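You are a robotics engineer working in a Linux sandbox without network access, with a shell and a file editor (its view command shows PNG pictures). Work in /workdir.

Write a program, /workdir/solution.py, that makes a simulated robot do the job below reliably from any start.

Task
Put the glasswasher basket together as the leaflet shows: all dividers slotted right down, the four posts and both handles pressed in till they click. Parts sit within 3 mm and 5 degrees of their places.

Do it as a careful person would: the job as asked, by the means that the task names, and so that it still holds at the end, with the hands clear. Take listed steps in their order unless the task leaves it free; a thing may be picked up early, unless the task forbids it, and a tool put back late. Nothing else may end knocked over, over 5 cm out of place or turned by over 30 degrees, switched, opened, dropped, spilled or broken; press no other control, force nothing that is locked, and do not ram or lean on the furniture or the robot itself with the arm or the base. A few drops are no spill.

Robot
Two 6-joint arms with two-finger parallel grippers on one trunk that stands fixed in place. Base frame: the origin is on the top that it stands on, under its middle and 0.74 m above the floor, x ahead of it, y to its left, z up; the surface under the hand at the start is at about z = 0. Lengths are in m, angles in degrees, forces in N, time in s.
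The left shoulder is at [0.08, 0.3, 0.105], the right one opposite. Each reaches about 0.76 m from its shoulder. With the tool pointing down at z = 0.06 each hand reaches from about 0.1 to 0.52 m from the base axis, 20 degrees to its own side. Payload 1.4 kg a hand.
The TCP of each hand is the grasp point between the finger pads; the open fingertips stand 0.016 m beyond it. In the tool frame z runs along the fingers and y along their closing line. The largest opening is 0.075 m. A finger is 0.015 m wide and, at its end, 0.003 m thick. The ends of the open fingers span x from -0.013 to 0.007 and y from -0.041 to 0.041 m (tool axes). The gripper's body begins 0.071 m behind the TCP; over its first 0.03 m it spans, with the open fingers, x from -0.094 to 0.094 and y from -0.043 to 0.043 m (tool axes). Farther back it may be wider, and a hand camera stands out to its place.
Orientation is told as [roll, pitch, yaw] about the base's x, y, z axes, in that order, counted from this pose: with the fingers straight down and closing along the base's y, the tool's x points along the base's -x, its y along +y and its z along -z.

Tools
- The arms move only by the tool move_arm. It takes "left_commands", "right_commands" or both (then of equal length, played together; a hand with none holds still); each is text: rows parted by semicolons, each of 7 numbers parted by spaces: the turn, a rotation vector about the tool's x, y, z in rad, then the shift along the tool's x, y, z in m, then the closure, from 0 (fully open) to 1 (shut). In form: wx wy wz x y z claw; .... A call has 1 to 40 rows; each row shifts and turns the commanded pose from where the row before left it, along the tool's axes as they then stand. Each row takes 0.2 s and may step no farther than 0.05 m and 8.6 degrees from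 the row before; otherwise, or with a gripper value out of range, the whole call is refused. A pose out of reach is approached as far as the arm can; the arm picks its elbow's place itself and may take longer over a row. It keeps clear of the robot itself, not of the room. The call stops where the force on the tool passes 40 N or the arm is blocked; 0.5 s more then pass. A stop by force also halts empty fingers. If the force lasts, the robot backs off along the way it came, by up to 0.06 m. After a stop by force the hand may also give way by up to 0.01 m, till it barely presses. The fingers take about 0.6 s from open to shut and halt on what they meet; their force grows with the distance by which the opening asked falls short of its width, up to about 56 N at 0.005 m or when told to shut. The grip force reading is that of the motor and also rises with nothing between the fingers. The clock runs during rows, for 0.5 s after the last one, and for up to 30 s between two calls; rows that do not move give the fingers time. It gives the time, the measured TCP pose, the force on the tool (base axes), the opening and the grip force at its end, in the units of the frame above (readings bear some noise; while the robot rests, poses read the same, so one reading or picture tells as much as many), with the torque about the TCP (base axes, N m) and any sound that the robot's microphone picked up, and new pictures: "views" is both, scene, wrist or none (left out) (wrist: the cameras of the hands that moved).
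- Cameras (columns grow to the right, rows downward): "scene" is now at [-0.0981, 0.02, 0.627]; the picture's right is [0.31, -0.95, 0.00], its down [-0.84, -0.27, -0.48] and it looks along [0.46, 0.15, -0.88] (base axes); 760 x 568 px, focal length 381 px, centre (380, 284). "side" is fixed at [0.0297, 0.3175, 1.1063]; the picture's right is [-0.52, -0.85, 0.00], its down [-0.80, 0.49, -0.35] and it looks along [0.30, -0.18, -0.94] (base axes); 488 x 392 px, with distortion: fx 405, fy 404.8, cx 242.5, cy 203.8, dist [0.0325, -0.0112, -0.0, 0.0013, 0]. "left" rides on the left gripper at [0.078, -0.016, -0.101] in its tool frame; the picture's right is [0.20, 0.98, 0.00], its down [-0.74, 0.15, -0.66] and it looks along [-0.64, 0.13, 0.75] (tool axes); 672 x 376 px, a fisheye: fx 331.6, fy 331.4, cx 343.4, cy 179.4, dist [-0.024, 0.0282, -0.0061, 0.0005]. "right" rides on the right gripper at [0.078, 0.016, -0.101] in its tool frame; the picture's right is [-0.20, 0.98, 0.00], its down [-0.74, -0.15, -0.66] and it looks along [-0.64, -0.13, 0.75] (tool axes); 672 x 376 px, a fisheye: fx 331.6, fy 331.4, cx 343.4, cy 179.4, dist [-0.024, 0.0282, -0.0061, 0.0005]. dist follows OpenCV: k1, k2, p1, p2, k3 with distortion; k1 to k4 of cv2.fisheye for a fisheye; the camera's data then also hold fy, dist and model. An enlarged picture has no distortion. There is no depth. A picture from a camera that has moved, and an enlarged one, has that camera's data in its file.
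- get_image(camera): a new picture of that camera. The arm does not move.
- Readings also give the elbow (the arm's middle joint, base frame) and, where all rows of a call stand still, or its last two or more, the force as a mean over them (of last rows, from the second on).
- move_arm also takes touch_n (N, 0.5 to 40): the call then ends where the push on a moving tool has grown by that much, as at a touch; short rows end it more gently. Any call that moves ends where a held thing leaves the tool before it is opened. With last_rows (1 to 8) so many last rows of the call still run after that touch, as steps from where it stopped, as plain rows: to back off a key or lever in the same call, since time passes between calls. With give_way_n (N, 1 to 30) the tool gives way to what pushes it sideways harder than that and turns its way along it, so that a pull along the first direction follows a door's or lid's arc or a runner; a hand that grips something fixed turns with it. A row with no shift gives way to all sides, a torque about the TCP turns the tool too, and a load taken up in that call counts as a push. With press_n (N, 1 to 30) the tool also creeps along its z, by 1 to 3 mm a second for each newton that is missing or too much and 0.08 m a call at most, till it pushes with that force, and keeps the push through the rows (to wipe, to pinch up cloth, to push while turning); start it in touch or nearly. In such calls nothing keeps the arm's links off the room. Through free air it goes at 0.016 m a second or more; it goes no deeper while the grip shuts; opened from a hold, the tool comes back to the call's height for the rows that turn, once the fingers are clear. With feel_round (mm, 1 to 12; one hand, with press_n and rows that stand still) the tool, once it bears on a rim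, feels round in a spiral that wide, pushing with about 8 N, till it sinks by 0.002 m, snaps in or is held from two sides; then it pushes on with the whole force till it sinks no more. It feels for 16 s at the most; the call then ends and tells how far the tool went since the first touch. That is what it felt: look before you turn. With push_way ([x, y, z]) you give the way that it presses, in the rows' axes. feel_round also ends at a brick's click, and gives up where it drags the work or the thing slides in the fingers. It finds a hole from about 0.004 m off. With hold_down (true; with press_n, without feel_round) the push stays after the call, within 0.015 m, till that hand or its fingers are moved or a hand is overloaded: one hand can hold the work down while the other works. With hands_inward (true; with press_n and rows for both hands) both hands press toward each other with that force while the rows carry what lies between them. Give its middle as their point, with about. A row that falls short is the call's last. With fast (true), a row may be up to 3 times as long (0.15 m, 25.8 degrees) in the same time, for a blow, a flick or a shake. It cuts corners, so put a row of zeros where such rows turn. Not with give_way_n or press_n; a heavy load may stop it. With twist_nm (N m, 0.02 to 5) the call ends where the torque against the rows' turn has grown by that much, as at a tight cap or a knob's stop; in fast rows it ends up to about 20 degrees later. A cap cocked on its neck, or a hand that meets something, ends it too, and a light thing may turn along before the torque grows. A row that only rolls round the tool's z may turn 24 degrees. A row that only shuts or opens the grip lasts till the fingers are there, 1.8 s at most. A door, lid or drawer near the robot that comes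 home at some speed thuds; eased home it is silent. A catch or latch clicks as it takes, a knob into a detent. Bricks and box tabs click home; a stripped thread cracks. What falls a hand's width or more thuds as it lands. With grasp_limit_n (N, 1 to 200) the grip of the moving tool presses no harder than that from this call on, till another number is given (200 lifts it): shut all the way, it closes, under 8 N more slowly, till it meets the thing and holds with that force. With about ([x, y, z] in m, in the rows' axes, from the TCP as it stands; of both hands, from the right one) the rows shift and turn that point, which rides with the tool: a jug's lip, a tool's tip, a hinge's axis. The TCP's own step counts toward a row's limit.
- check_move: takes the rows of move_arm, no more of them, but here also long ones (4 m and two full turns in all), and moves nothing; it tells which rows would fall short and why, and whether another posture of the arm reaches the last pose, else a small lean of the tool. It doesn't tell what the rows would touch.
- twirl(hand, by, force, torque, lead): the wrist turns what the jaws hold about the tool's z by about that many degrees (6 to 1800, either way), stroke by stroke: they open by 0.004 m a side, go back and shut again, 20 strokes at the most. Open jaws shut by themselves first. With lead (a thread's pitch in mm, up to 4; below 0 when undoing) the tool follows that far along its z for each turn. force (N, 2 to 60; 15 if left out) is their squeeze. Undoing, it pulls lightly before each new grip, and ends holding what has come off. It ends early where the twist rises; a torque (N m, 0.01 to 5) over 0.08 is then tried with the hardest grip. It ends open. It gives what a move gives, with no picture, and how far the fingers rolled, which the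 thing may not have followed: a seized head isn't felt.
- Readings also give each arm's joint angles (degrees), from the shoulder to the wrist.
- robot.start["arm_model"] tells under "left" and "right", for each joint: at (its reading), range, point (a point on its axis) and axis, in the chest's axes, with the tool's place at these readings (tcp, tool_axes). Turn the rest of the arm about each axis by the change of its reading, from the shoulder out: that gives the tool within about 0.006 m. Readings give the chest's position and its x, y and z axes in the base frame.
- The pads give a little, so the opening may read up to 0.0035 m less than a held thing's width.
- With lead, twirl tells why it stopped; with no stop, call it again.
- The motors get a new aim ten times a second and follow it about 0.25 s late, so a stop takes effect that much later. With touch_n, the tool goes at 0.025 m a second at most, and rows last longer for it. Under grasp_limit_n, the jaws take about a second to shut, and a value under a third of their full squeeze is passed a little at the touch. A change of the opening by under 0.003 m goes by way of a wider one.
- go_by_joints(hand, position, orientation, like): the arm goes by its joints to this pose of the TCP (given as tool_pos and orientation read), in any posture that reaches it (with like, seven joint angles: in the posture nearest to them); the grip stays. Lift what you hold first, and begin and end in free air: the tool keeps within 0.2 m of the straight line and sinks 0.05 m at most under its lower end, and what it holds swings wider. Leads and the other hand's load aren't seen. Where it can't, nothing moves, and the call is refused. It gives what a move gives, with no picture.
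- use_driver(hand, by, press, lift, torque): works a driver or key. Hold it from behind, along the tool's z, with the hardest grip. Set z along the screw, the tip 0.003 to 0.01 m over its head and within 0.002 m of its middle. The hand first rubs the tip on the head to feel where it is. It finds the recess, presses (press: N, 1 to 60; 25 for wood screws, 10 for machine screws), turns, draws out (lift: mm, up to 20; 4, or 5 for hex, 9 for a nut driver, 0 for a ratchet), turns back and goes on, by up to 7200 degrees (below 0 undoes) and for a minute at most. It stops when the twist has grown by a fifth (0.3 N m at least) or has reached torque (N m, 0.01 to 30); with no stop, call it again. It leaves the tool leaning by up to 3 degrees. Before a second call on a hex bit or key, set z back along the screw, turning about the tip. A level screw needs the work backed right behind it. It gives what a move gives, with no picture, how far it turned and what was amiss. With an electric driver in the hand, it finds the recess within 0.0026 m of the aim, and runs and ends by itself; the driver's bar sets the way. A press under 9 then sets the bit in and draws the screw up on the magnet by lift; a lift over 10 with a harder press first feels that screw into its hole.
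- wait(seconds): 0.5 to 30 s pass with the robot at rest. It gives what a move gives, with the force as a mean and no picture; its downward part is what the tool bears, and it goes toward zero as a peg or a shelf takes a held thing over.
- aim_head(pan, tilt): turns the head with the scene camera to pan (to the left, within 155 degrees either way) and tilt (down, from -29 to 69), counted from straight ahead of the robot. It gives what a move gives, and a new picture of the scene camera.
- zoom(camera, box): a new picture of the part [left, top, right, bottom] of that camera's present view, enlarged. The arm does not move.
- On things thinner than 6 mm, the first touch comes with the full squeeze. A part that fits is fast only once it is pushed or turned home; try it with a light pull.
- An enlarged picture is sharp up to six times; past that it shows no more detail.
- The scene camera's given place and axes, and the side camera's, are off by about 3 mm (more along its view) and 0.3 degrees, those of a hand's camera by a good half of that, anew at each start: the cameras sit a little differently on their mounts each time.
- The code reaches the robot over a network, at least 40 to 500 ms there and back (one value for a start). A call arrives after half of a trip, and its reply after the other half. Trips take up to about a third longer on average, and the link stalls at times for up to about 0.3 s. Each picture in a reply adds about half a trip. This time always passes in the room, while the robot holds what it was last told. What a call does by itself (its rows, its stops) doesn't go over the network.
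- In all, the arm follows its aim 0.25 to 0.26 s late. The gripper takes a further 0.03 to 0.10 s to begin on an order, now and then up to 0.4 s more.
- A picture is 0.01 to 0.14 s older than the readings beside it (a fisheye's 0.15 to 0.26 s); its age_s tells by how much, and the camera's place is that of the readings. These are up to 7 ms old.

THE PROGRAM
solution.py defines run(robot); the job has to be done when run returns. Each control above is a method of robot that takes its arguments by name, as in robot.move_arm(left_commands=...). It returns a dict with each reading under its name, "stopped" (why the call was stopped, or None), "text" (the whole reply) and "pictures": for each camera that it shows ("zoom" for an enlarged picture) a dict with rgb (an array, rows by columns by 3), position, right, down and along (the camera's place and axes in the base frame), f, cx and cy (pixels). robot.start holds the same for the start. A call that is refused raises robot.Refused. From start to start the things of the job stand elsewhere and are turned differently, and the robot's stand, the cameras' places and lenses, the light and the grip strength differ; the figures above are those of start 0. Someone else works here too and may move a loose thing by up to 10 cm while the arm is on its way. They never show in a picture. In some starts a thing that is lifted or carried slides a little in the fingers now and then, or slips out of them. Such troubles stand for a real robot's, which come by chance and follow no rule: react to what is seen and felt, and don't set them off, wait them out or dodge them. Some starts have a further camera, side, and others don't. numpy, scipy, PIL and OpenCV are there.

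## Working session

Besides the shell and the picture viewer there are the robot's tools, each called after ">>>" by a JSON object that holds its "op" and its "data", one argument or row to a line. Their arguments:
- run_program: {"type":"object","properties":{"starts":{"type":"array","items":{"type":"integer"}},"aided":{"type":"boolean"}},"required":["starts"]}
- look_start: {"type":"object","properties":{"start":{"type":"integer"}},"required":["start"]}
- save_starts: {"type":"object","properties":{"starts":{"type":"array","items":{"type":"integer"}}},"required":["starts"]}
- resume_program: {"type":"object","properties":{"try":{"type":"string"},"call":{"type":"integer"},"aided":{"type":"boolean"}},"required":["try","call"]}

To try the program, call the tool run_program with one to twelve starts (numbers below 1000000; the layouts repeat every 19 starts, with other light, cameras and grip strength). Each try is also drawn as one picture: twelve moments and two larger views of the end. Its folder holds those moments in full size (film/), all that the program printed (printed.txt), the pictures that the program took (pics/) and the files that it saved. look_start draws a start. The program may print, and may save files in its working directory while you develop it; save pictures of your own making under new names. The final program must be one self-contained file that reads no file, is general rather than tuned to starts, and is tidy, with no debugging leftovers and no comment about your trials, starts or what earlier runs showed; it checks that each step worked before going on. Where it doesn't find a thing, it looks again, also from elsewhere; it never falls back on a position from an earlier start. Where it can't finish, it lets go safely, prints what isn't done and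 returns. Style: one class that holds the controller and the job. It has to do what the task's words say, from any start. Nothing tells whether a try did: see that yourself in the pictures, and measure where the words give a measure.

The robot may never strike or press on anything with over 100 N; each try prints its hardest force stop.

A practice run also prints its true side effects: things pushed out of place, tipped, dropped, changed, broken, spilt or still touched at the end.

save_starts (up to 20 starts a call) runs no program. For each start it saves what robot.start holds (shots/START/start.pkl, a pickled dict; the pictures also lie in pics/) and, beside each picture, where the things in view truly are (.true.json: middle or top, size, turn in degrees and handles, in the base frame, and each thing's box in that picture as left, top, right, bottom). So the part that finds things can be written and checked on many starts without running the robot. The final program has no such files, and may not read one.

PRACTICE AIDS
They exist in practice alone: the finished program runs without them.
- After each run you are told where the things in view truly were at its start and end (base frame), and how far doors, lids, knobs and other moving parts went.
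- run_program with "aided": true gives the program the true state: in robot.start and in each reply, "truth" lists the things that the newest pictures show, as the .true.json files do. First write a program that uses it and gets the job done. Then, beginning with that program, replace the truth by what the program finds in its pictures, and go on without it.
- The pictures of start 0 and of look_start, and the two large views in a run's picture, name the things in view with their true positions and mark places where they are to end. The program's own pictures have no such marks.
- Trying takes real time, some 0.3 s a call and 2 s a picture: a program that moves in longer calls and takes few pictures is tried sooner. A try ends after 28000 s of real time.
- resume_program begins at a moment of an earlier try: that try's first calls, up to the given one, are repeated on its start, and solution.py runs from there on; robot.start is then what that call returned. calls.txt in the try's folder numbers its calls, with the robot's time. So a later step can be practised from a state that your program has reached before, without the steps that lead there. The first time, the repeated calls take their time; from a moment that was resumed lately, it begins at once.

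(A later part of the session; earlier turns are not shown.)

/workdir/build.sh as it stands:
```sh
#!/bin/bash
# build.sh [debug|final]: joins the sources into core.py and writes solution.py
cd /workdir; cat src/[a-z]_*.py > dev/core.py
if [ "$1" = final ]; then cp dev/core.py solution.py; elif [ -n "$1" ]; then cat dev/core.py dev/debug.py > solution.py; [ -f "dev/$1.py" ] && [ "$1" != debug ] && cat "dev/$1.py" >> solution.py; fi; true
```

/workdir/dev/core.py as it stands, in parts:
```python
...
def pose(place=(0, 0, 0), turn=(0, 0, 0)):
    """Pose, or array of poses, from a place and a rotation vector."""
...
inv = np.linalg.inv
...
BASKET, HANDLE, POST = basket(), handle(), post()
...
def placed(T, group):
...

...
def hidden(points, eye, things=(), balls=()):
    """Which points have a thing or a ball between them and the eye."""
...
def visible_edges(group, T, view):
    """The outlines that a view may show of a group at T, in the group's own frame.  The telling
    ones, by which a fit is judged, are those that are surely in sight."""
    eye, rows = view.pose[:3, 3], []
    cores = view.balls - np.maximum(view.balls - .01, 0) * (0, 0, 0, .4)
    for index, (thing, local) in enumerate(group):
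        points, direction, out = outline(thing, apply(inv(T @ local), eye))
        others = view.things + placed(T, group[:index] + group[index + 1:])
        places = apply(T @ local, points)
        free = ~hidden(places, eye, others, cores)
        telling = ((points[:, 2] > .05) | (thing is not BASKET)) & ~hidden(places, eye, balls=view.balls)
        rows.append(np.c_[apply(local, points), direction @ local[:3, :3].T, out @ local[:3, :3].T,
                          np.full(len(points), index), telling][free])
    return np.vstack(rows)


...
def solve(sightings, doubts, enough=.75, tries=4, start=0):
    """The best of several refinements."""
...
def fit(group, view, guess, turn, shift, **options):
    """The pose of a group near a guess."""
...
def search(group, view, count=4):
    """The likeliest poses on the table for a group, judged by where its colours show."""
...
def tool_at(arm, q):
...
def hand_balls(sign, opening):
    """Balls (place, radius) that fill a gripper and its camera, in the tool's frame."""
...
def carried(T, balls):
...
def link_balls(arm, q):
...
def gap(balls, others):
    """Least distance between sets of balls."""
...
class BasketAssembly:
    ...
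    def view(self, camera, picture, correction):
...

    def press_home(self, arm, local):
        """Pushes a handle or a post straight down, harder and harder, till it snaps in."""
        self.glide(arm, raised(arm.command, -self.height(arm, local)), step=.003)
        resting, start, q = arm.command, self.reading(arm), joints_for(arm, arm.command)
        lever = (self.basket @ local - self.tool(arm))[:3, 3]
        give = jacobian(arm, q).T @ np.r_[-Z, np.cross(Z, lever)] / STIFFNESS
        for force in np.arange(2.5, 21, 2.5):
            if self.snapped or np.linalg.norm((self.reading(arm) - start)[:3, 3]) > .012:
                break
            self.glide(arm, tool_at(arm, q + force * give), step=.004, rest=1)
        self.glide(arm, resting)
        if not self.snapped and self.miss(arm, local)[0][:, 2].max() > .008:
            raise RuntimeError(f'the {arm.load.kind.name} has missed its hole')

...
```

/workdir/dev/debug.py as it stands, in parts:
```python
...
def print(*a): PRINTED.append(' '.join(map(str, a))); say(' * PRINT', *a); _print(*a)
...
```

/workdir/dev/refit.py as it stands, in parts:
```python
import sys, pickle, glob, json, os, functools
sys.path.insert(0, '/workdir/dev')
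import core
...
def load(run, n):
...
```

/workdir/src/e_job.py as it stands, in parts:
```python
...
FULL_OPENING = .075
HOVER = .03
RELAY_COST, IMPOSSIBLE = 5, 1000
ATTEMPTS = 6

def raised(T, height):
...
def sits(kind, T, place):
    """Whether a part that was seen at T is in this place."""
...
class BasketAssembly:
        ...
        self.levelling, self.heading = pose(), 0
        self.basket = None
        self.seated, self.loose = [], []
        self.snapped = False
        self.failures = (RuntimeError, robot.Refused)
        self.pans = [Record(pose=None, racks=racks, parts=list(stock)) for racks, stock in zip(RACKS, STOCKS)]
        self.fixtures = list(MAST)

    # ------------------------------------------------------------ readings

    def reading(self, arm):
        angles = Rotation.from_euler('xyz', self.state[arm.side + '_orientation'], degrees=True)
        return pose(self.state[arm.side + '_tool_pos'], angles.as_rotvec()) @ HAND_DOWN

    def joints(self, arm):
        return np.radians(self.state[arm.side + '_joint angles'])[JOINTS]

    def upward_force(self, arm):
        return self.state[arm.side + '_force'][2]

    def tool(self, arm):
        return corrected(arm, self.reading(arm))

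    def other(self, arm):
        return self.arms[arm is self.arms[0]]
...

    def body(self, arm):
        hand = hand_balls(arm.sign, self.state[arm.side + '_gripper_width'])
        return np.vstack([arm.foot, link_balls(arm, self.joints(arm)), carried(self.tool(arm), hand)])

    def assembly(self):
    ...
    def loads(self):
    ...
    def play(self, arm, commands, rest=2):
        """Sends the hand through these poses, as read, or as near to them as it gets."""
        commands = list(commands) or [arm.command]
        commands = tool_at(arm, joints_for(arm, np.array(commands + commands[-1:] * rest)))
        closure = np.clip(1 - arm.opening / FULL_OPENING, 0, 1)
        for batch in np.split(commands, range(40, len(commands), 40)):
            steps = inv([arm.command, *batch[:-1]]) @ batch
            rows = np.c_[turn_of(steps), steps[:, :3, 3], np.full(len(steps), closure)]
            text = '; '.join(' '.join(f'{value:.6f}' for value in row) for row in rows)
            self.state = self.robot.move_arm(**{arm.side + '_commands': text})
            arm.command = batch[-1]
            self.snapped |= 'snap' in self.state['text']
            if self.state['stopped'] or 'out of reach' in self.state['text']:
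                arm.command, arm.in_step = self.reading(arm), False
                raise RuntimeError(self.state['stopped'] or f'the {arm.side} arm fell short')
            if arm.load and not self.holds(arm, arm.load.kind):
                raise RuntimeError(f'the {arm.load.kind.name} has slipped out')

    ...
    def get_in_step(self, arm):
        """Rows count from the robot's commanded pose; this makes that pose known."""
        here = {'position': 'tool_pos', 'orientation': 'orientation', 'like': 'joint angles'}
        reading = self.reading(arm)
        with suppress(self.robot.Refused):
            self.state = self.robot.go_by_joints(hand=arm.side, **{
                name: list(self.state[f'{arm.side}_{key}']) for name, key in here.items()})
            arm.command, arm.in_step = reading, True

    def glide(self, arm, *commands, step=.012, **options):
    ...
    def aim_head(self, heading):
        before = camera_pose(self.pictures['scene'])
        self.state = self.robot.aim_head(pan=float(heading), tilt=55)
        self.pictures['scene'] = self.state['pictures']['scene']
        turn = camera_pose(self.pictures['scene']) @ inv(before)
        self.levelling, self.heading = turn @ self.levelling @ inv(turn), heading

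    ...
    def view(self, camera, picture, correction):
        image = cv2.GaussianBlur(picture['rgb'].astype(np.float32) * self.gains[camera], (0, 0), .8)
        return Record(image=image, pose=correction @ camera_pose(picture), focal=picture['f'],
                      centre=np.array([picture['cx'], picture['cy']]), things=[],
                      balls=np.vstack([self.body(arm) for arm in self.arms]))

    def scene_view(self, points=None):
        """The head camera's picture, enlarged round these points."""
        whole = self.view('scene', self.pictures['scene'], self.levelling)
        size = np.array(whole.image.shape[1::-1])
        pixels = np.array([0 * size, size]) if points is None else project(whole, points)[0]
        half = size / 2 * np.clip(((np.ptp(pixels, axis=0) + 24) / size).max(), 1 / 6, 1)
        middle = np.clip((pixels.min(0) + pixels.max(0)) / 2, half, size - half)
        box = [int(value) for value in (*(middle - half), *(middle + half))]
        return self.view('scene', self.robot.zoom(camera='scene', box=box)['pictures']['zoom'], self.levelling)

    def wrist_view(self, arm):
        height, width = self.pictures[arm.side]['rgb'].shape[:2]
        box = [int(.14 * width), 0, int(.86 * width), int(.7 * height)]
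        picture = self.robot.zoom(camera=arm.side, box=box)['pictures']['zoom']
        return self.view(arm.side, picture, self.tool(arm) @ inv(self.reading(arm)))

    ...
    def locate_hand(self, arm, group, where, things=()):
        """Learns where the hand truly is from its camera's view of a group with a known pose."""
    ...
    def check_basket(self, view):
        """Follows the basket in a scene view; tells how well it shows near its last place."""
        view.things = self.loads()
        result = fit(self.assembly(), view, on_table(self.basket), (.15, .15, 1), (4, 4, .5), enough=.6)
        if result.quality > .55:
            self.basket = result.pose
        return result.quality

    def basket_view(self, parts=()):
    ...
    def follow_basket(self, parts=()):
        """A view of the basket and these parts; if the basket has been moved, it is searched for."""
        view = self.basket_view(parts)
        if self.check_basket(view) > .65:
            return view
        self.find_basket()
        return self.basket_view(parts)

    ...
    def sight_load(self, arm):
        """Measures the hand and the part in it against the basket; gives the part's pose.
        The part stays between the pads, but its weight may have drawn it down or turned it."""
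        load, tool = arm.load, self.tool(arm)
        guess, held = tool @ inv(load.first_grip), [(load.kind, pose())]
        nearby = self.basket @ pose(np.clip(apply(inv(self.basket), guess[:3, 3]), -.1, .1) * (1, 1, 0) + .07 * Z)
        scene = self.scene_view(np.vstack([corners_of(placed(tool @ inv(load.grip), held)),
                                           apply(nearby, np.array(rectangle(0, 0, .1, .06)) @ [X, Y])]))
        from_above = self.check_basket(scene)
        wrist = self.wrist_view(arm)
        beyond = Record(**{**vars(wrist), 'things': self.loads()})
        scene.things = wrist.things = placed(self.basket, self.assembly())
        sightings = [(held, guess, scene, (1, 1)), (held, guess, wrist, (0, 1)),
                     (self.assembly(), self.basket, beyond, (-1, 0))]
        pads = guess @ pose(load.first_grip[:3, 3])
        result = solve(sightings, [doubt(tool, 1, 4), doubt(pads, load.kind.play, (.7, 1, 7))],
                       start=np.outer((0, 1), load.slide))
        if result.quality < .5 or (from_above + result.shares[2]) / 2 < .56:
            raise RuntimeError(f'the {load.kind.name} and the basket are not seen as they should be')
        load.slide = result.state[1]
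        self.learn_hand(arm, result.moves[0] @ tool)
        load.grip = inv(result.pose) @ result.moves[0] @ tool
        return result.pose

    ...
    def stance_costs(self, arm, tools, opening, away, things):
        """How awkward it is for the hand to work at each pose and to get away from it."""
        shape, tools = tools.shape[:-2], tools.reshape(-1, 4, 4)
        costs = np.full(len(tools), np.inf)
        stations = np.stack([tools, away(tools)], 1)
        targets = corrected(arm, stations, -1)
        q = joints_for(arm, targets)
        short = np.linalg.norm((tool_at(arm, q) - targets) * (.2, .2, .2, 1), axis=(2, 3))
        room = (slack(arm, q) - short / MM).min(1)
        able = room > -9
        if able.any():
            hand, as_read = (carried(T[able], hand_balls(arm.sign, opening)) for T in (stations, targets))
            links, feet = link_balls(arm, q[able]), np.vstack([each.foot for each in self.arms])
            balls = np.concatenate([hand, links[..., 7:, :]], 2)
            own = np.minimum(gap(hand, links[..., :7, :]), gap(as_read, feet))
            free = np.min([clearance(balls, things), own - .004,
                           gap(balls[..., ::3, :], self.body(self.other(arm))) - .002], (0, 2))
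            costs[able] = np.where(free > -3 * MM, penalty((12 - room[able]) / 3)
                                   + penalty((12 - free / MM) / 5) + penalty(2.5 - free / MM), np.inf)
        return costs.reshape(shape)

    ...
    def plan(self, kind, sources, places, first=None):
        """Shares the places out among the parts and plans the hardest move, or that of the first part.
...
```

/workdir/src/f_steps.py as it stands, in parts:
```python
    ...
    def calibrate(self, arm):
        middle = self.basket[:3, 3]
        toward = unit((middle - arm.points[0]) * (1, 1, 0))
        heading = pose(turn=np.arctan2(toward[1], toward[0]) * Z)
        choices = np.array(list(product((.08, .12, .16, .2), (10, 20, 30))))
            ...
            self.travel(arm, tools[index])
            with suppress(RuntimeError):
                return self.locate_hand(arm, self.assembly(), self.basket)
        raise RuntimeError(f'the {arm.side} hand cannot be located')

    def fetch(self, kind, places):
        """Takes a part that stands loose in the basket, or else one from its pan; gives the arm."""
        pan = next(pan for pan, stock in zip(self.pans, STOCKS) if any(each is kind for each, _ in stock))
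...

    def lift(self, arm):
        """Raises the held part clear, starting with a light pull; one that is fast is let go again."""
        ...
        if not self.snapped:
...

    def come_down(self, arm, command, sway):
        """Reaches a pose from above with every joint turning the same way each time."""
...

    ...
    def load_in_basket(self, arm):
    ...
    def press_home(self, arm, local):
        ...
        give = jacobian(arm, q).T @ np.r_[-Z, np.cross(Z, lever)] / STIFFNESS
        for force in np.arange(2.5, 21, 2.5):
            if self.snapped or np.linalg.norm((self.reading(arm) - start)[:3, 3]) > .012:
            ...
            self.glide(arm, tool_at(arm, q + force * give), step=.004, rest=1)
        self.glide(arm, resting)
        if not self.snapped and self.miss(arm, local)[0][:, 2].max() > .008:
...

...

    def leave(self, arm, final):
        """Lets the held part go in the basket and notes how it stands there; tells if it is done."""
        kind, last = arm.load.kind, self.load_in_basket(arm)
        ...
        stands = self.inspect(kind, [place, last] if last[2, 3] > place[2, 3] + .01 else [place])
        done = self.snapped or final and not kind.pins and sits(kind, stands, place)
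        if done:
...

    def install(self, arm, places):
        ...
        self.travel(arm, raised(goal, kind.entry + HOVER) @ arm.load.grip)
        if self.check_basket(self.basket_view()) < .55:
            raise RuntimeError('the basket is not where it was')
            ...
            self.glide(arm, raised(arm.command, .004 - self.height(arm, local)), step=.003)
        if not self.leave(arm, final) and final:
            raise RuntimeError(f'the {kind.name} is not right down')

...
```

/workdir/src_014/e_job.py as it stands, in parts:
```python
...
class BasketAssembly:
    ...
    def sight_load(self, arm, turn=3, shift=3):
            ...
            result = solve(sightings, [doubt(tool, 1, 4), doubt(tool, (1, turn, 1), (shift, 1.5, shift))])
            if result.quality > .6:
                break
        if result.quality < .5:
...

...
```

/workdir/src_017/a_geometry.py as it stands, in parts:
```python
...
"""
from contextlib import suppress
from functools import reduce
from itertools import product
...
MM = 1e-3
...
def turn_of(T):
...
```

```bash
cd /workdir; cat dev/exp2.py; cat dev/t3.py; cat dev/mv.py | head -60
```

```text
def truth_rel(st, names=('cross divider', 'long divider')):
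    things = st['truth']; things = things.get('things', things) if isinstance(things, dict) else things
    b = next((t for t in things if t['name'] == 'glasswasher basket'), None)
    if b is None: return 'no basket'
    B = pose(np.multiply(b['centre'], (1, 1, 0)), b['yaw'] * DEG * Z)
    return [b['centre'], b['yaw']] + [(t['name'][:4], np.round(apply(inv(B), t['centre']) * 1e3, 1).tolist(), t['yaw'], t['tilt'], t['foot_top_z']) for t in things if t['name'] in names and np.abs(apply(inv(B), t['centre'])[:2]).max() < .15]
def run(robot):
    t = robot.start['time_s']
    name, snap, call, side = min((('014_start23', 180, 198, 1), ('014_start23', 180, 202, 1), ('014_start37', 110, 128, 0)),
        key=lambda c: abs(next(m[3]['time_s'] for m in pickle.load(open('/workdir/runs/%s/moves.pkl' % c[0], 'rb')) if m[0] == c[2]) - t))
    s = restore(robot, name, snap); arm = s.arms[side]
    arm.command = next(m[2] for m in pickle.load(open('/workdir/runs/%s/moves.pkl' % name, 'rb')) if m[0] == call)
    def f():
        def show(tag):
            st = s.robot.move_arm(**{arm.side + '_commands': '0 0 0 0 0 0 %f' % np.clip(1 - arm.opening / FULL_OPENING, 0, 1)}, views='both'); print(tag, truth_rel(st), s.reading(arm)[:3, 3] * 1e3, st[arm.side + '_force'])
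        show('stuck')
        s.glide(arm, s.reading(arm)); show('relaxed')
        arm.load = None; s.set_opening(arm, .011); show('loose')
        s.glide(arm, raised(arm.command, .04)); s.park(arm); show('parked')
    guarded(s, f)
# planner on layouts with random hand errors and (optionally) the whole work turned/shifted:  t3.py MODE seeds...
from t2 import *
from multiprocessing import Pool
def plan_all(job):
    out=[]; worst=0
    for kind,places in STEPS:
        pan=[p for p in job.pans if any(k is kind for k,_ in p.parts)][0]; places=list(places)
        while places:
            try:
                idx=[i for i,(k,T) in enumerate(pan.parts) if k is kind]
                p=job.plan(kind,[pan.pose@pan.parts[i][1] for i in idx],places); txt='%s%s %.1f'%(p.arm.side[0],desc(p.grip),p.cost); c=p.cost
                del pan.parts[idx[p.source]]
                if p.goal is not p.place:
                    job.loose=[(kind,p.place)]; txt+=' R'
                    p=job.plan(kind,[job.basket@p.place]+[pan.pose@T for k,T in pan.parts if k is kind],places,0); txt+=' AGAIN'*(p.goal is not p.place)
                    job.loose=[]
                place=p.goal
            except RuntimeError as e: out.append(kind.name[:5]+' FAIL%d'%len(places)); break
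            places=[q for q in places if q is not place]
            if c>17 or 'AGAIN' in txt: out.append(kind.name[:5]+' '+txt)
            job.seated.append((kind,place))
    return out
def make(mode,seed):
    r=np.random.default_rng(seed); s=16 if mode=='16' else seed%19 if mode in('same','near') else int(r.choice([1,2,3,4,5,6,8,10,11,12,13,14,15,17,18]))
    while True:
        job=setup(s); M=pose()
        if mode=='near': M=pose([r.normal()*.015,r.normal()*.03,0],r.normal()*3*DEG*Z)
        if mode=='turn':
            a=r.choice([-1,1])*r.uniform(15,48); c=job.basket[:3,3]*1
            M=pose([r.uniform(.3,.38),-a/44*r.uniform(.05,.18),0])@pose(turn=a*DEG*Z)@pose(-c)
        job.basket=M@job.basket; job.fixtures[-1]=(job.fixtures[-1][0],M@job.fixtures[-1][1])
        for p in job.pans: p.pose=M@p.pose
        feet=np.array([(.06,.3,.03,.06),(.06,-.3,.03,.06),(-.02,0,.03,.05)])
        if mode!='turn' or clearance(feet+(0,0,.04,0),[t for t in job.things() if not any(t is m for m in MAST)])>0 and max(np.hypot(*(p.pose[:2,3]-(.08,.3*np.sign(p.pose[1,3])))) for p in job.pans)<.58: break
    for a in job.arms: a.twist=r.normal(size=3)*1.7*DEG; a.offset=r.normal(size=3)*4*MM
    return s,job
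def one(a):
    s,job=make(*a); o=plan_all(job)
    return a[1],s,'B(%.2f,%.2f,%d) H(%.2f,%.2f) P(%.2f,%.2f)'%(*job.basket[:2,3],turn_of(job.basket)[2]/DEG,*job.pans[0].pose[:2,3],*job.pans[1].pose[:2,3]),o
if __name__=='__main__':
    R=Pool(2).map(one,[(sys.argv[1],s) for s in range(int(sys.argv[2]),int(sys.argv[3]))],1)
    for r in R:
        if any('FAIL' in x or 'AGAIN' in x for x in r[3]) or len(sys.argv)>4: print(*r)
    print('failed',sum(any('FAIL' in x for x in r[3]) for r in R),'of',len(R))
# how do the basket fits score when the basket is not where it is believed
from refit import *
import re
from multiprocessing import Pool
def agree(*ms):
    way=np.hstack([np.abs(m.ways[m.telling]).argmax(1) for m in ms]); hit=np.hstack([m.hit[m.telling] for m in ms])
    return min((hit[way==k].sum()+5)/((way==k).sum()+10) for k in (0,1))
def one(a):
    run,n,seed=a; r=np.random.default_rng(seed); b,j=load(run,n-1),load(run,n)
    ang=r.uniform(0,2*np.pi) if seed%2 else r.integers(4)*np.pi/2+r.normal()*.05; d=r.uniform(.02,.1)*(seed>=0)
    G,T,v,s=b.sightings[0]; out=[]
    for d in (0,d):
        M=T@pose(d*np.array([np.cos(ang),np.sin(ang),0]))@inv(T)
        f=fit(G,v,M@T,(.15,.15,1),(4,4,.5),enough=.6)
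        B=f.pose if f.quality>.55 else M@T
        S=list(j.sightings); S[2]=(S[2][0],B,*S[2][2:])
        for k in (0,1): S[k][2].things=placed(B,G)
        g=solve(S,j.doubts,start=getattr(j,'start',0),enough=.6)
        out+=[np.linalg.norm((B-T)[:2,3]),f.quality,g.shares[2],agree(f.matches[0]),agree(g.matches[2]),agree(f.matches[0],g.matches[2])]
    return [seed%2]+out
if __name__=='__main__':
    jobs=[]
    for f in sorted(glob.glob('/workdir/runs/02[02]*/log.txt')):
        L=open(f).readlines(); k=0
        for a,l in zip(L,L[1:]):
            m=re.match(r'   fit (\d+) .*q=.*\[.* (\S+) *\] \[.*, .*, ',l)
            if m:
                k+=1
                if k%8==0 or float(m[2])<.6 or float(re.search(r'q=(\S+)',a)[1])<.62: jobs.append((f.split('/')[-2],int(m[1])))
    R=np.array(Pool(2).map(one,[(*j,i) for i,j in enumerate(jobs)])); np.save('/tmp/mv.npy',R)
    print('normal',len(R)); print(np.percentile(R[:,2:7],[0,2,10,50],axis=0)); R=R[R[:,7]>.005]
    for k in (1,0):
        r=R[R[:,0]==k]; print('random' if k else 'axis',len(r)); print(np.percentile(r[:,8:],[50,75,90,97,100],axis=0))
```

```bash
cd /workdir; cp -r src src_017b; python3 - <<'E'
import sys; sys.path.insert(0,'/workdir/dev'); from ed import sub
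sub('src/c_vision.py', "        telling = ((points[:, 2] > .05) | (thing is not BASKET)) & ~hidden(places, eye, balls=view.balls)\n",
 "        telling = (places[:, 2] > (.05 if thing is BASKET else LOWZ)) & ~hidden(places, eye, balls=view.balls)\n")
E
./build.sh; echo "LOWZ=-1" >> dev/core.py
cat > dev/occ.py <<'E'
# effect of bigger link balls / not counting low edges on normal and moved-basket scores
from refit import *
import re, copy
from multiprocessing import Pool
def scaled(v,k):
    b=v.balls.copy(); h=len(b)//2
    for o in (0,h): b[o+4:o+14,3]*=k; b[o+14:o+18,3]*=1+(k-1)/2
    return Record(**{**vars(v),'balls':b})
VAR=[(1,-1),(1.5,-1),(1,.01),(1.5,.01),(1.8,.01)]
def one(a):
    run,n,typ,seed=a; r=np.random.default_rng(seed); b=load(run,n-1 if typ=='pair' else n); j=load(run,n)
    ang=r.uniform(0,2*np.pi) if seed%2 else r.integers(4)*np.pi/2+r.normal()*.05; dd=r.uniform(.02,.1)
    G,T,v,s=b.sightings[0]; out=[]
    for k,low in VAR:
        core.LOWZ=low; o=[]
        for d in (0,dd):
            M=T@pose(d*np.array([np.cos(ang),np.sin(ang),0]))@inv(T)
            f=fit(G,scaled(v,k),M@T,(.15,.15,1),(4,4,.5),enough=.6)
            B=f.pose if f.quality>.55 else M@T; w=0
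            if typ=='pair':
                S=[(g,t,scaled(vv,k),nn) for g,t,vv,nn in j.sightings]; S[2]=(S[2][0],B,*S[2][2:])
                for i in (0,1): S[i][2].things=placed(B,G)
                w=solve(S,j.doubts,start=j.start,enough=.6).shares[2]
            o+=[np.linalg.norm((B-T)[:2,3]),f.quality,w,f.matches[0].telling.sum()]
        out.append(o)
    return out
if __name__=='__main__':
    jobs=[]; k=0
    for f in sorted(glob.glob('/workdir/runs/024*/log.txt')):
        if '166570' in f: L=open(f).readlines()[:470]
        else: L=open(f).readlines()
        for a,l,c in zip(L,L[1:],L[2:]):
            m=re.match(r'   fit (\d+) .*q=.*\[.* (\S+) *\] \[.*, .*, ',l); k+=1
            if m and (k%14==0 or float(m[2])+float(re.search(r'q=(\S+)',a)[1])<1.3): jobs.append((f.split('/')[-2],int(m[1]),'pair'))
            m=re.match(r'   fit (\d+) basket q=(\S+)',l)
            if m and (c.startswith('enter') or 'not where it was' in c) and (k%3==0 or float(m[2])<.7): jobs.append((f.split('/')[-2],int(m[1]),'whole'))
    print(len(jobs)); R=np.array(Pool(2).map(one,[(*j,i) for i,j in enumerate(jobs)],2)); pickle.dump((jobs,R),open('/tmp/occ.pkl','wb'))
    for typ in ('whole','pair'):
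        r=R[[j[2]==typ for j in jobs]]; print(typ,len(r))
        for i,v in enumerate(VAR):
            x=r[:,i]; sc=(lambda c:(x[:,c]+x[:,c+1])/2) if typ=='pair' else (lambda c:x[:,c]); bad=x[:,4]>.005
            print(v,'normal',np.percentile(sc(1),[0,2,10,50]),'moved',np.percentile(sc(5)[bad],[50,90,97,100]),'n',np.percentile(x[:,3],[0,10,50]))
E
cd dev; time OMP_NUM_THREADS=1 timeout 570 python3 occ.py
```

```text
103
whole 52
(1, -1) normal [0.52 0.53 0.67 0.88] moved [0.28 0.48 0.6  0.65] n [312.  408.2 969.5]
(1.5, -1) normal [0.73 0.76 0.81 0.88] moved [0.28 0.51 0.64 0.69] n [201.  226.2 806.5]
(1, 0.01) normal [0.56 0.57 0.74 0.93] moved [0.29 0.51 0.62 0.72] n [312.  379.4 801.5]
(1.5, 0.01) normal [0.76 0.78 0.89 0.94] moved [0.28 0.52 0.64 0.79] n [176.  209.6 667. ]
(1.8, 0.01) normal [0.83 0.85 0.91 0.95] moved [0.29 0.52 0.66 0.79] n [ 73.  121.7 604. ]
pair 51
(1, -1) normal [0.55 0.58 0.6  0.81] moved [0.28 0.53 0.63 0.78] n [155. 249. 466.]
(1.5, -1) normal [0.59 0.6  0.64 0.82] moved [0.29 0.59 0.66 0.78] n [ 12. 156. 414.]
(1, 0.01) normal [0.66 0.67 0.68 0.86] moved [0.29 0.56 0.65 0.85] n [121. 212. 384.]
(1.5, 0.01) normal [0.69 0.7  0.72 0.87] moved [0.32 0.61 0.67 0.85] n [ 12. 106. 363.]
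(1.8, 0.01) normal [0.45 0.47 0.72 0.86] moved [0.31 0.59 0.66 0.85] n [  0.  44. 325.]
real	3m1.593s
user	5m41.177s
sys	0m13.838s
```

```bash
cd /workdir; cat > dev/occ2.py <<'E'
from refit import *
import re
from multiprocessing import Pool
def scaled(v,k):
    b=v.balls.copy(); h=len(b)//2
    for o in (0,h): b[o+2:o+18,3]*=k
    return Record(**{**vars(v),'balls':b})
def one(a):
    d=load(*a[:2]); out=[]
    for k,low in ((1,-1),(1.4,.01)):
        core.LOWZ=low
        r=solve([(g,t,scaled(v,k),n) for g,t,v,n in d.sightings],d.doubts,d.enough,d.tries,d.start); out.append(r)
    return out[0].quality,out[1].quality,np.linalg.norm((out[0].pose-out[1].pose)[:3,3])*1e3,min(m.telling.sum() for m in out[1].matches)
if __name__=='__main__':
    jobs=[]; k=0
    for f in sorted(glob.glob('/workdir/runs/024*/log.txt')):
        L=open(f).readlines()
        if '166570' in f: L=L[:470]
        for l,c in zip(L,L[1:]):
            m=re.match(r'   fit (\d+) (\S+).* q=(\S+)',l); k+=1
            if m and (k%5==0 or .45<float(m[3])<.66):
                joint=l.count(',')==2
                typ='joint' if joint else ('hand ' if c.startswith('  hand') else 'scene ')+('basket' if m[2]=='basket' else 'rack' if m[2]=='rack' else 'part')
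                jobs.append((f.split('/')[-2],int(m[1]),typ))
    print(len(jobs)); R=np.array(Pool(2).map(one,jobs,4))
    for typ in sorted({j[2] for j in jobs}):
        i=[n for n,j in enumerate(jobs) if j[2]==typ]; r=R[i]
        print(typ,len(r),'old',np.percentile(r[:,0],[0,5,50]),'new',np.percentile(r[:,1],[0,5,50]),'worst drop',(r[:,0]-r[:,1]).max().round(2),'shift',np.percentile(r[:,2],[50,95,100]),'n',np.percentile(r[:,3],[0,5,50]))
        for n in i:
            if R[n,2]>1.5 or R[n,1]<.62: print('   ',jobs[n][:2],R[n])
E
cd dev; time OMP_NUM_THREADS=1 timeout 570 python3 occ2.py
```

```text
548
hand basket 6 old [0.7  0.72 0.85] new [0.7  0.72 0.86] worst drop 0.0 shift [0. 0. 0.] n [179.   223.25 361.5 ]
hand part 51 old [0.71 0.79 0.87] new [0.73 0.79 0.88] worst drop 0.1 shift [0.   0.   0.02] n [142.  148.5 335. ]
joint 158 old [0.52 0.74 0.84] new [0.6  0.75 0.85] worst drop 0.11 shift [0.   0.16 3.64] n [ 0.  14.7 66. ]
    ('024_start159657', 151) [0.7  0.62 0.02 1.  ]
    ('024_start159657', 153) [0.71 0.6  0.   0.  ]
    ('024_start18227', 106) [0.52 0.76 3.64 0.  ]
scene basket 252 old [0.46 0.6  0.87] new [0.7  0.79 0.92] worst drop 0.01 shift [0.   0.13 0.58] n [ 15.  127.3 483. ]
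scene part 46 old [0.78 0.82 0.95] new [0.85 0.9  0.95] worst drop 0.01 shift [0. 0. 0.] n [62. 63. 96.]
scene rack 35 old [0.78 0.85 0.96] new [0.87 0.91 0.96] worst drop 0.02 shift [0.  0.1 0.5] n [252.  254.4 593. ]
real	1m4.723s
user	1m55.267s
sys	0m2.668s
```

```bash
cd /workdir; python3 - <<'E'
import sys; sys.path.insert(0,'/workdir/dev'); from ed import sub
sub('src/c_vision.py', "else LOWZ))", "else .01))")
sub('src/a_geometry.py', "from contextlib import suppress\n", "import re\nfrom contextlib import suppress\n")
sub('src/e_job.py',
"""    def body(self, arm):
        hand = hand_balls(arm.sign, self.state[arm.side + '_gripper_width'])
        return np.vstack([arm.foot, link_balls(arm, self.joints(arm)), carried(self.tool(arm), hand)])
""",
"""    def limbs(self, arm, bulk=1):
        return np.vstack([arm.foot, link_balls(arm, self.joints(arm)) * (1, 1, 1, bulk)])

    def body(self, arm, bulk=1):
        hand = hand_balls(arm.sign, self.state[arm.side + '_gripper_width'])
        return np.vstack([self.limbs(arm, bulk), carried(self.tool(arm), hand)])
""",
"balls=np.vstack([self.body(arm) for arm in self.arms]))", "balls=np.vstack([self.body(arm, bulk=1.4) for arm in self.arms]))",
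"""    # ------------------------------------------------------------ readings

""", """    # ------------------------------------------------------------ readings

    def ask(self, control, **arguments):
        \"\"\"Calls the robot, and listens for the snap of a part going home.\"\"\"
        reply = getattr(self.robot, control)(**arguments)
        self.snapped |= 'snap' in reply['text']
        return reply

""",
("            steps = inv([arm.command, *batch[:-1]]) @ batch", "            if arm.load and not self.holds"),
"""            starts = [arm.command, *batch[:-1]]
            steps = inv(starts) @ batch
            rows = np.c_[turn_of(steps), steps[:, :3, 3], np.full(len(steps), closure)]
            text = '; '.join(' '.join(f'{value:.6f}' for value in row) for row in rows)
            self.state = self.ask('move_arm', **{arm.side + '_commands': text})
            arm.command = batch[-1]
            if self.state['stopped']:
                arm.command, arm.in_step = self.reading(arm), False
                raise RuntimeError(self.state['stopped'])
            short = re.search(r'out of reach.*?rows? (\\d+)', self.state['text'])
            if short:
                arm.command, arm.in_step = starts[int(short[1]) - 1], False
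                raise RuntimeError(f'the {arm.side} arm fell short')
""",
"self.state = self.robot.go_by_joints(hand=arm.side, **{", "self.state = self.ask('go_by_joints', hand=arm.side, **{",
"self.state = self.robot.aim_head(pan=float(heading), tilt=55)", "self.state = self.ask('aim_head', pan=float(heading), tilt=55)",
"self.robot.zoom(camera='scene', box=box)", "self.ask('zoom', camera='scene', box=box)",
"self.robot.zoom(camera=arm.side, box=box)", "self.ask('zoom', camera=arm.side, box=box)",
"""            links, feet = link_balls(arm, q[able]), np.vstack([each.foot for each in self.arms])
""", """            links, guarded = link_balls(arm, q[able]), np.vstack([arm.foot, self.limbs(self.other(arm))])
""", "gap(as_read, feet))", "gap(as_read, guarded))",
"        if result.quality > .55:\n            self.basket = result.pose", "        if result.quality > .6:\n            self.basket = result.pose",
"(4, 4, .5), enough=.6)", "(4, 4, .5), enough=.65)",
"if self.check_basket(view) > .65:", "if self.check_basket(view) > .7:",
"/ 2 < .56:", "/ 2 < .6:")
sub('src/f_steps.py',
("    def lift(self, arm):", "    def come_down"),
'''    def comes_up(self, arm):
        """Pulls lightly at a part in the basket, and looks whether it rises out of it."""
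        start, low = arm.command, self.load_in_basket(arm)[2, 3]
        for pull in (.02, .03, .04):
            if not self.snapped:
                self.glide(arm, raised(start, pull), step=.008)
            if not self.snapped and self.load_in_basket(arm)[2, 3] > low + .01:
                with suppress(RuntimeError):
                    self.locate_hand(arm, self.assembly(), self.basket, self.loads())
                    if self.load_in_basket(arm)[2, 3] > low + .007:
                        return True
        return False

    def lift(self, arm):
        """Raises the held part clear; one that is fast in the basket is let go again."""
        kind, start, place = arm.load.kind, arm.command, self.load_in_basket(arm)[:3, 3]
        if (np.abs(place) > (.19, .15, .068)).any():
            self.glide(arm, raised(start, .045), step=.008)
        elif self.comes_up(arm):
            self.glide(arm, raised(start, max(.045, .09 - place[2])), step=.008)
        else:
            self.glide(arm, start)
            self.leave(arm, home=True)
            raise RuntimeError(f'the {kind.name} is fast')

''',
("        for force in np.arange(2.5, 21, 2.5):", "        self.glide(arm, resting)"),
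'''        with suppress(RuntimeError):
            for force in np.arange(2.5, min(21, PAD_TORQUE / (np.hypot(*lever[:2]) + MM)), 2.5):
                if self.snapped or np.linalg.norm((self.reading(arm) - start)[:3, 3]) > .012:
                    break
                self.glide(arm, tool_at(arm, q + force * give), step=.004, rest=1)
''',
'''    def leave(self, arm, final):
        """Lets the held part go in the basket and notes how it stands there; tells if it is done."""''',
'''    def leave(self, arm, home):
        """Lets the held part go in the basket and notes how it stands there.  It is done if it
        has snapped in, or if it was felt to be home and is then seen in its place."""''',
"done = self.snapped or final and not kind.pins and sits(kind, stands, place)", "done = self.snapped or home and sits(kind, stands, place)",
"if not self.leave(arm, final) and final:", "if not self.leave(arm, home=final and not kind.pins) and final:",
"if self.check_basket(self.basket_view()) < .55:", "if self.check_basket(self.basket_view()) < .6:")
sub('src/e_job.py', "HOVER = .03\n", "HOVER = .03\nPAD_TORQUE = .55  # N m; under more, a part turns between the pads\n")
E
./build.sh; grep -n "lever" src/*.py; python3 - <<'E'
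import re
t="left hand out of reach, approached as far as the arm can: row 1 (row 1: the arm would meet the robot's body; short by 0.004 m and 1.0 degrees)"
print(re.search(r'out of reach.*?rows? (\d+)', t)[1])
E
cd /workdir; grep -h -o "[a-z]* hand out of reach[^]]*" runs/*/log.txt | sed -E 's/[0-9]+(\.[0-9]+)?/N/g' | sort | uniq -c | cut -c1-300;  grep -h -o "hand out of reach[^]]*" runs/*/log.txt | grep -o "row [0-9]* (.*" | cut -c1-120 | tail -20
```

```text
src/f_steps.py:166:        lever = (self.basket @ local - self.tool(arm))[:3, 3]
src/f_steps.py:167:        give = jacobian(arm, q).T @ np.r_[-Z, np.cross(Z, lever)] / STIFFNESS
src/f_steps.py:169:            for force in np.arange(2.5, min(21, PAD_TORQUE / (np.hypot(*lever[:2]) + MM)), 2.5):
1
      1 left hand out of reach, approached as far as the arm can: row N (row N: the arm would meet the other arm; short by N m and N degrees)'
      6 left hand out of reach, approached as far as the arm can: row N (row N: the arm would meet the robot's body; short by N m and N degrees)"
      1 right hand out of reach, approached as far as the arm can: row N (row N: the arm would meet the robot's body; short by N m and N degrees)"
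row 2 (row 2: the arm would meet the robot's body; short by 0.01 m and 0.0 degrees)"
row 14 (row 14: the arm would meet the robot's body; short by 0.004 m and 0.0 degrees)"
row 14 (row 14: the arm would meet the robot's body; short by 0.004 m and 0.0 degrees)"
row 3 (row 3: the arm would meet the robot's body; short by 0.006 m and 0.0 degrees)"
row 3 (row 3: the arm would meet the robot's body; short by 0.006 m and 0.0 degrees)"
row 1 (row 1: the arm would meet the robot's body; short by 0.01 m and 1.0 degrees)"
row 2 (row 2: the arm would meet the other arm; short by 0.008 m and 0.0 degrees)'
row 1 (row 1: the arm would meet the robot's body; short by 0.004 m and 1.0 degrees)"
```

```bash
cd /workdir; python3 - <<'E'
import sys; sys.path.insert(0,'/workdir/dev'); from ed import sub
sub('src/e_job.py', "r'out of reach.*?rows? (\\d+)'", "r'out of reach\\D*(\\d+)'", "PAD_TORQUE = .55", "PAD_TORQUE = .45")
import glob,re,collections
C=collections.defaultdict(list)
for f in sorted(glob.glob('runs/02[0-4]*/log.txt')):
    L=open(f).readlines(); plan=None
    for i,l in enumerate(L):
        if l.startswith('  plan'): plan=re.search(r'\((.*?)\)',l)[1]
        if l.startswith('press_home'):
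            n=0; snap=None
            for x in L[i+1:]:
                if not x.startswith('  #'): break
                if 'snap' in x and snap is None: snap=n
                n+=1
            h='handle' if '177' in l else 'post'
            C[h,abs(int(plan.split(',')[0]))].append(snap)
for k in sorted(C): print(k,collections.Counter(C[k]))
E
./build.sh
```

```text
('handle', 0) Counter({2: 6, 1: 5, 3: 2, 4: 1})
('handle', 8) Counter({2: 12, 1: 2, 3: 1})
('handle', 16) Counter({2: 16, 1: 3, 3: 3, 0: 2, 4: 1})
('handle', 24) Counter({3: 3, 5: 1, 1: 1, 2: 1})
('handle', 32) Counter({1: 2, 2: 1})
('handle', 60) Counter({2: 1})
('handle', 66) Counter({2: 1, None: 1})
('post', 0) Counter({2: 88, 1: 22, 3: 16, 0: 2})
```

```bash
cd /workdir; ./build.sh debug; python3 -c "
import ast;ast.parse(open('/workdir/solution.py').read())"; cd dev; OMP_NUM_THREADS=1 timeout 500 python3 t3.py 16 0 10
```

```text
failed 0 of 10
```

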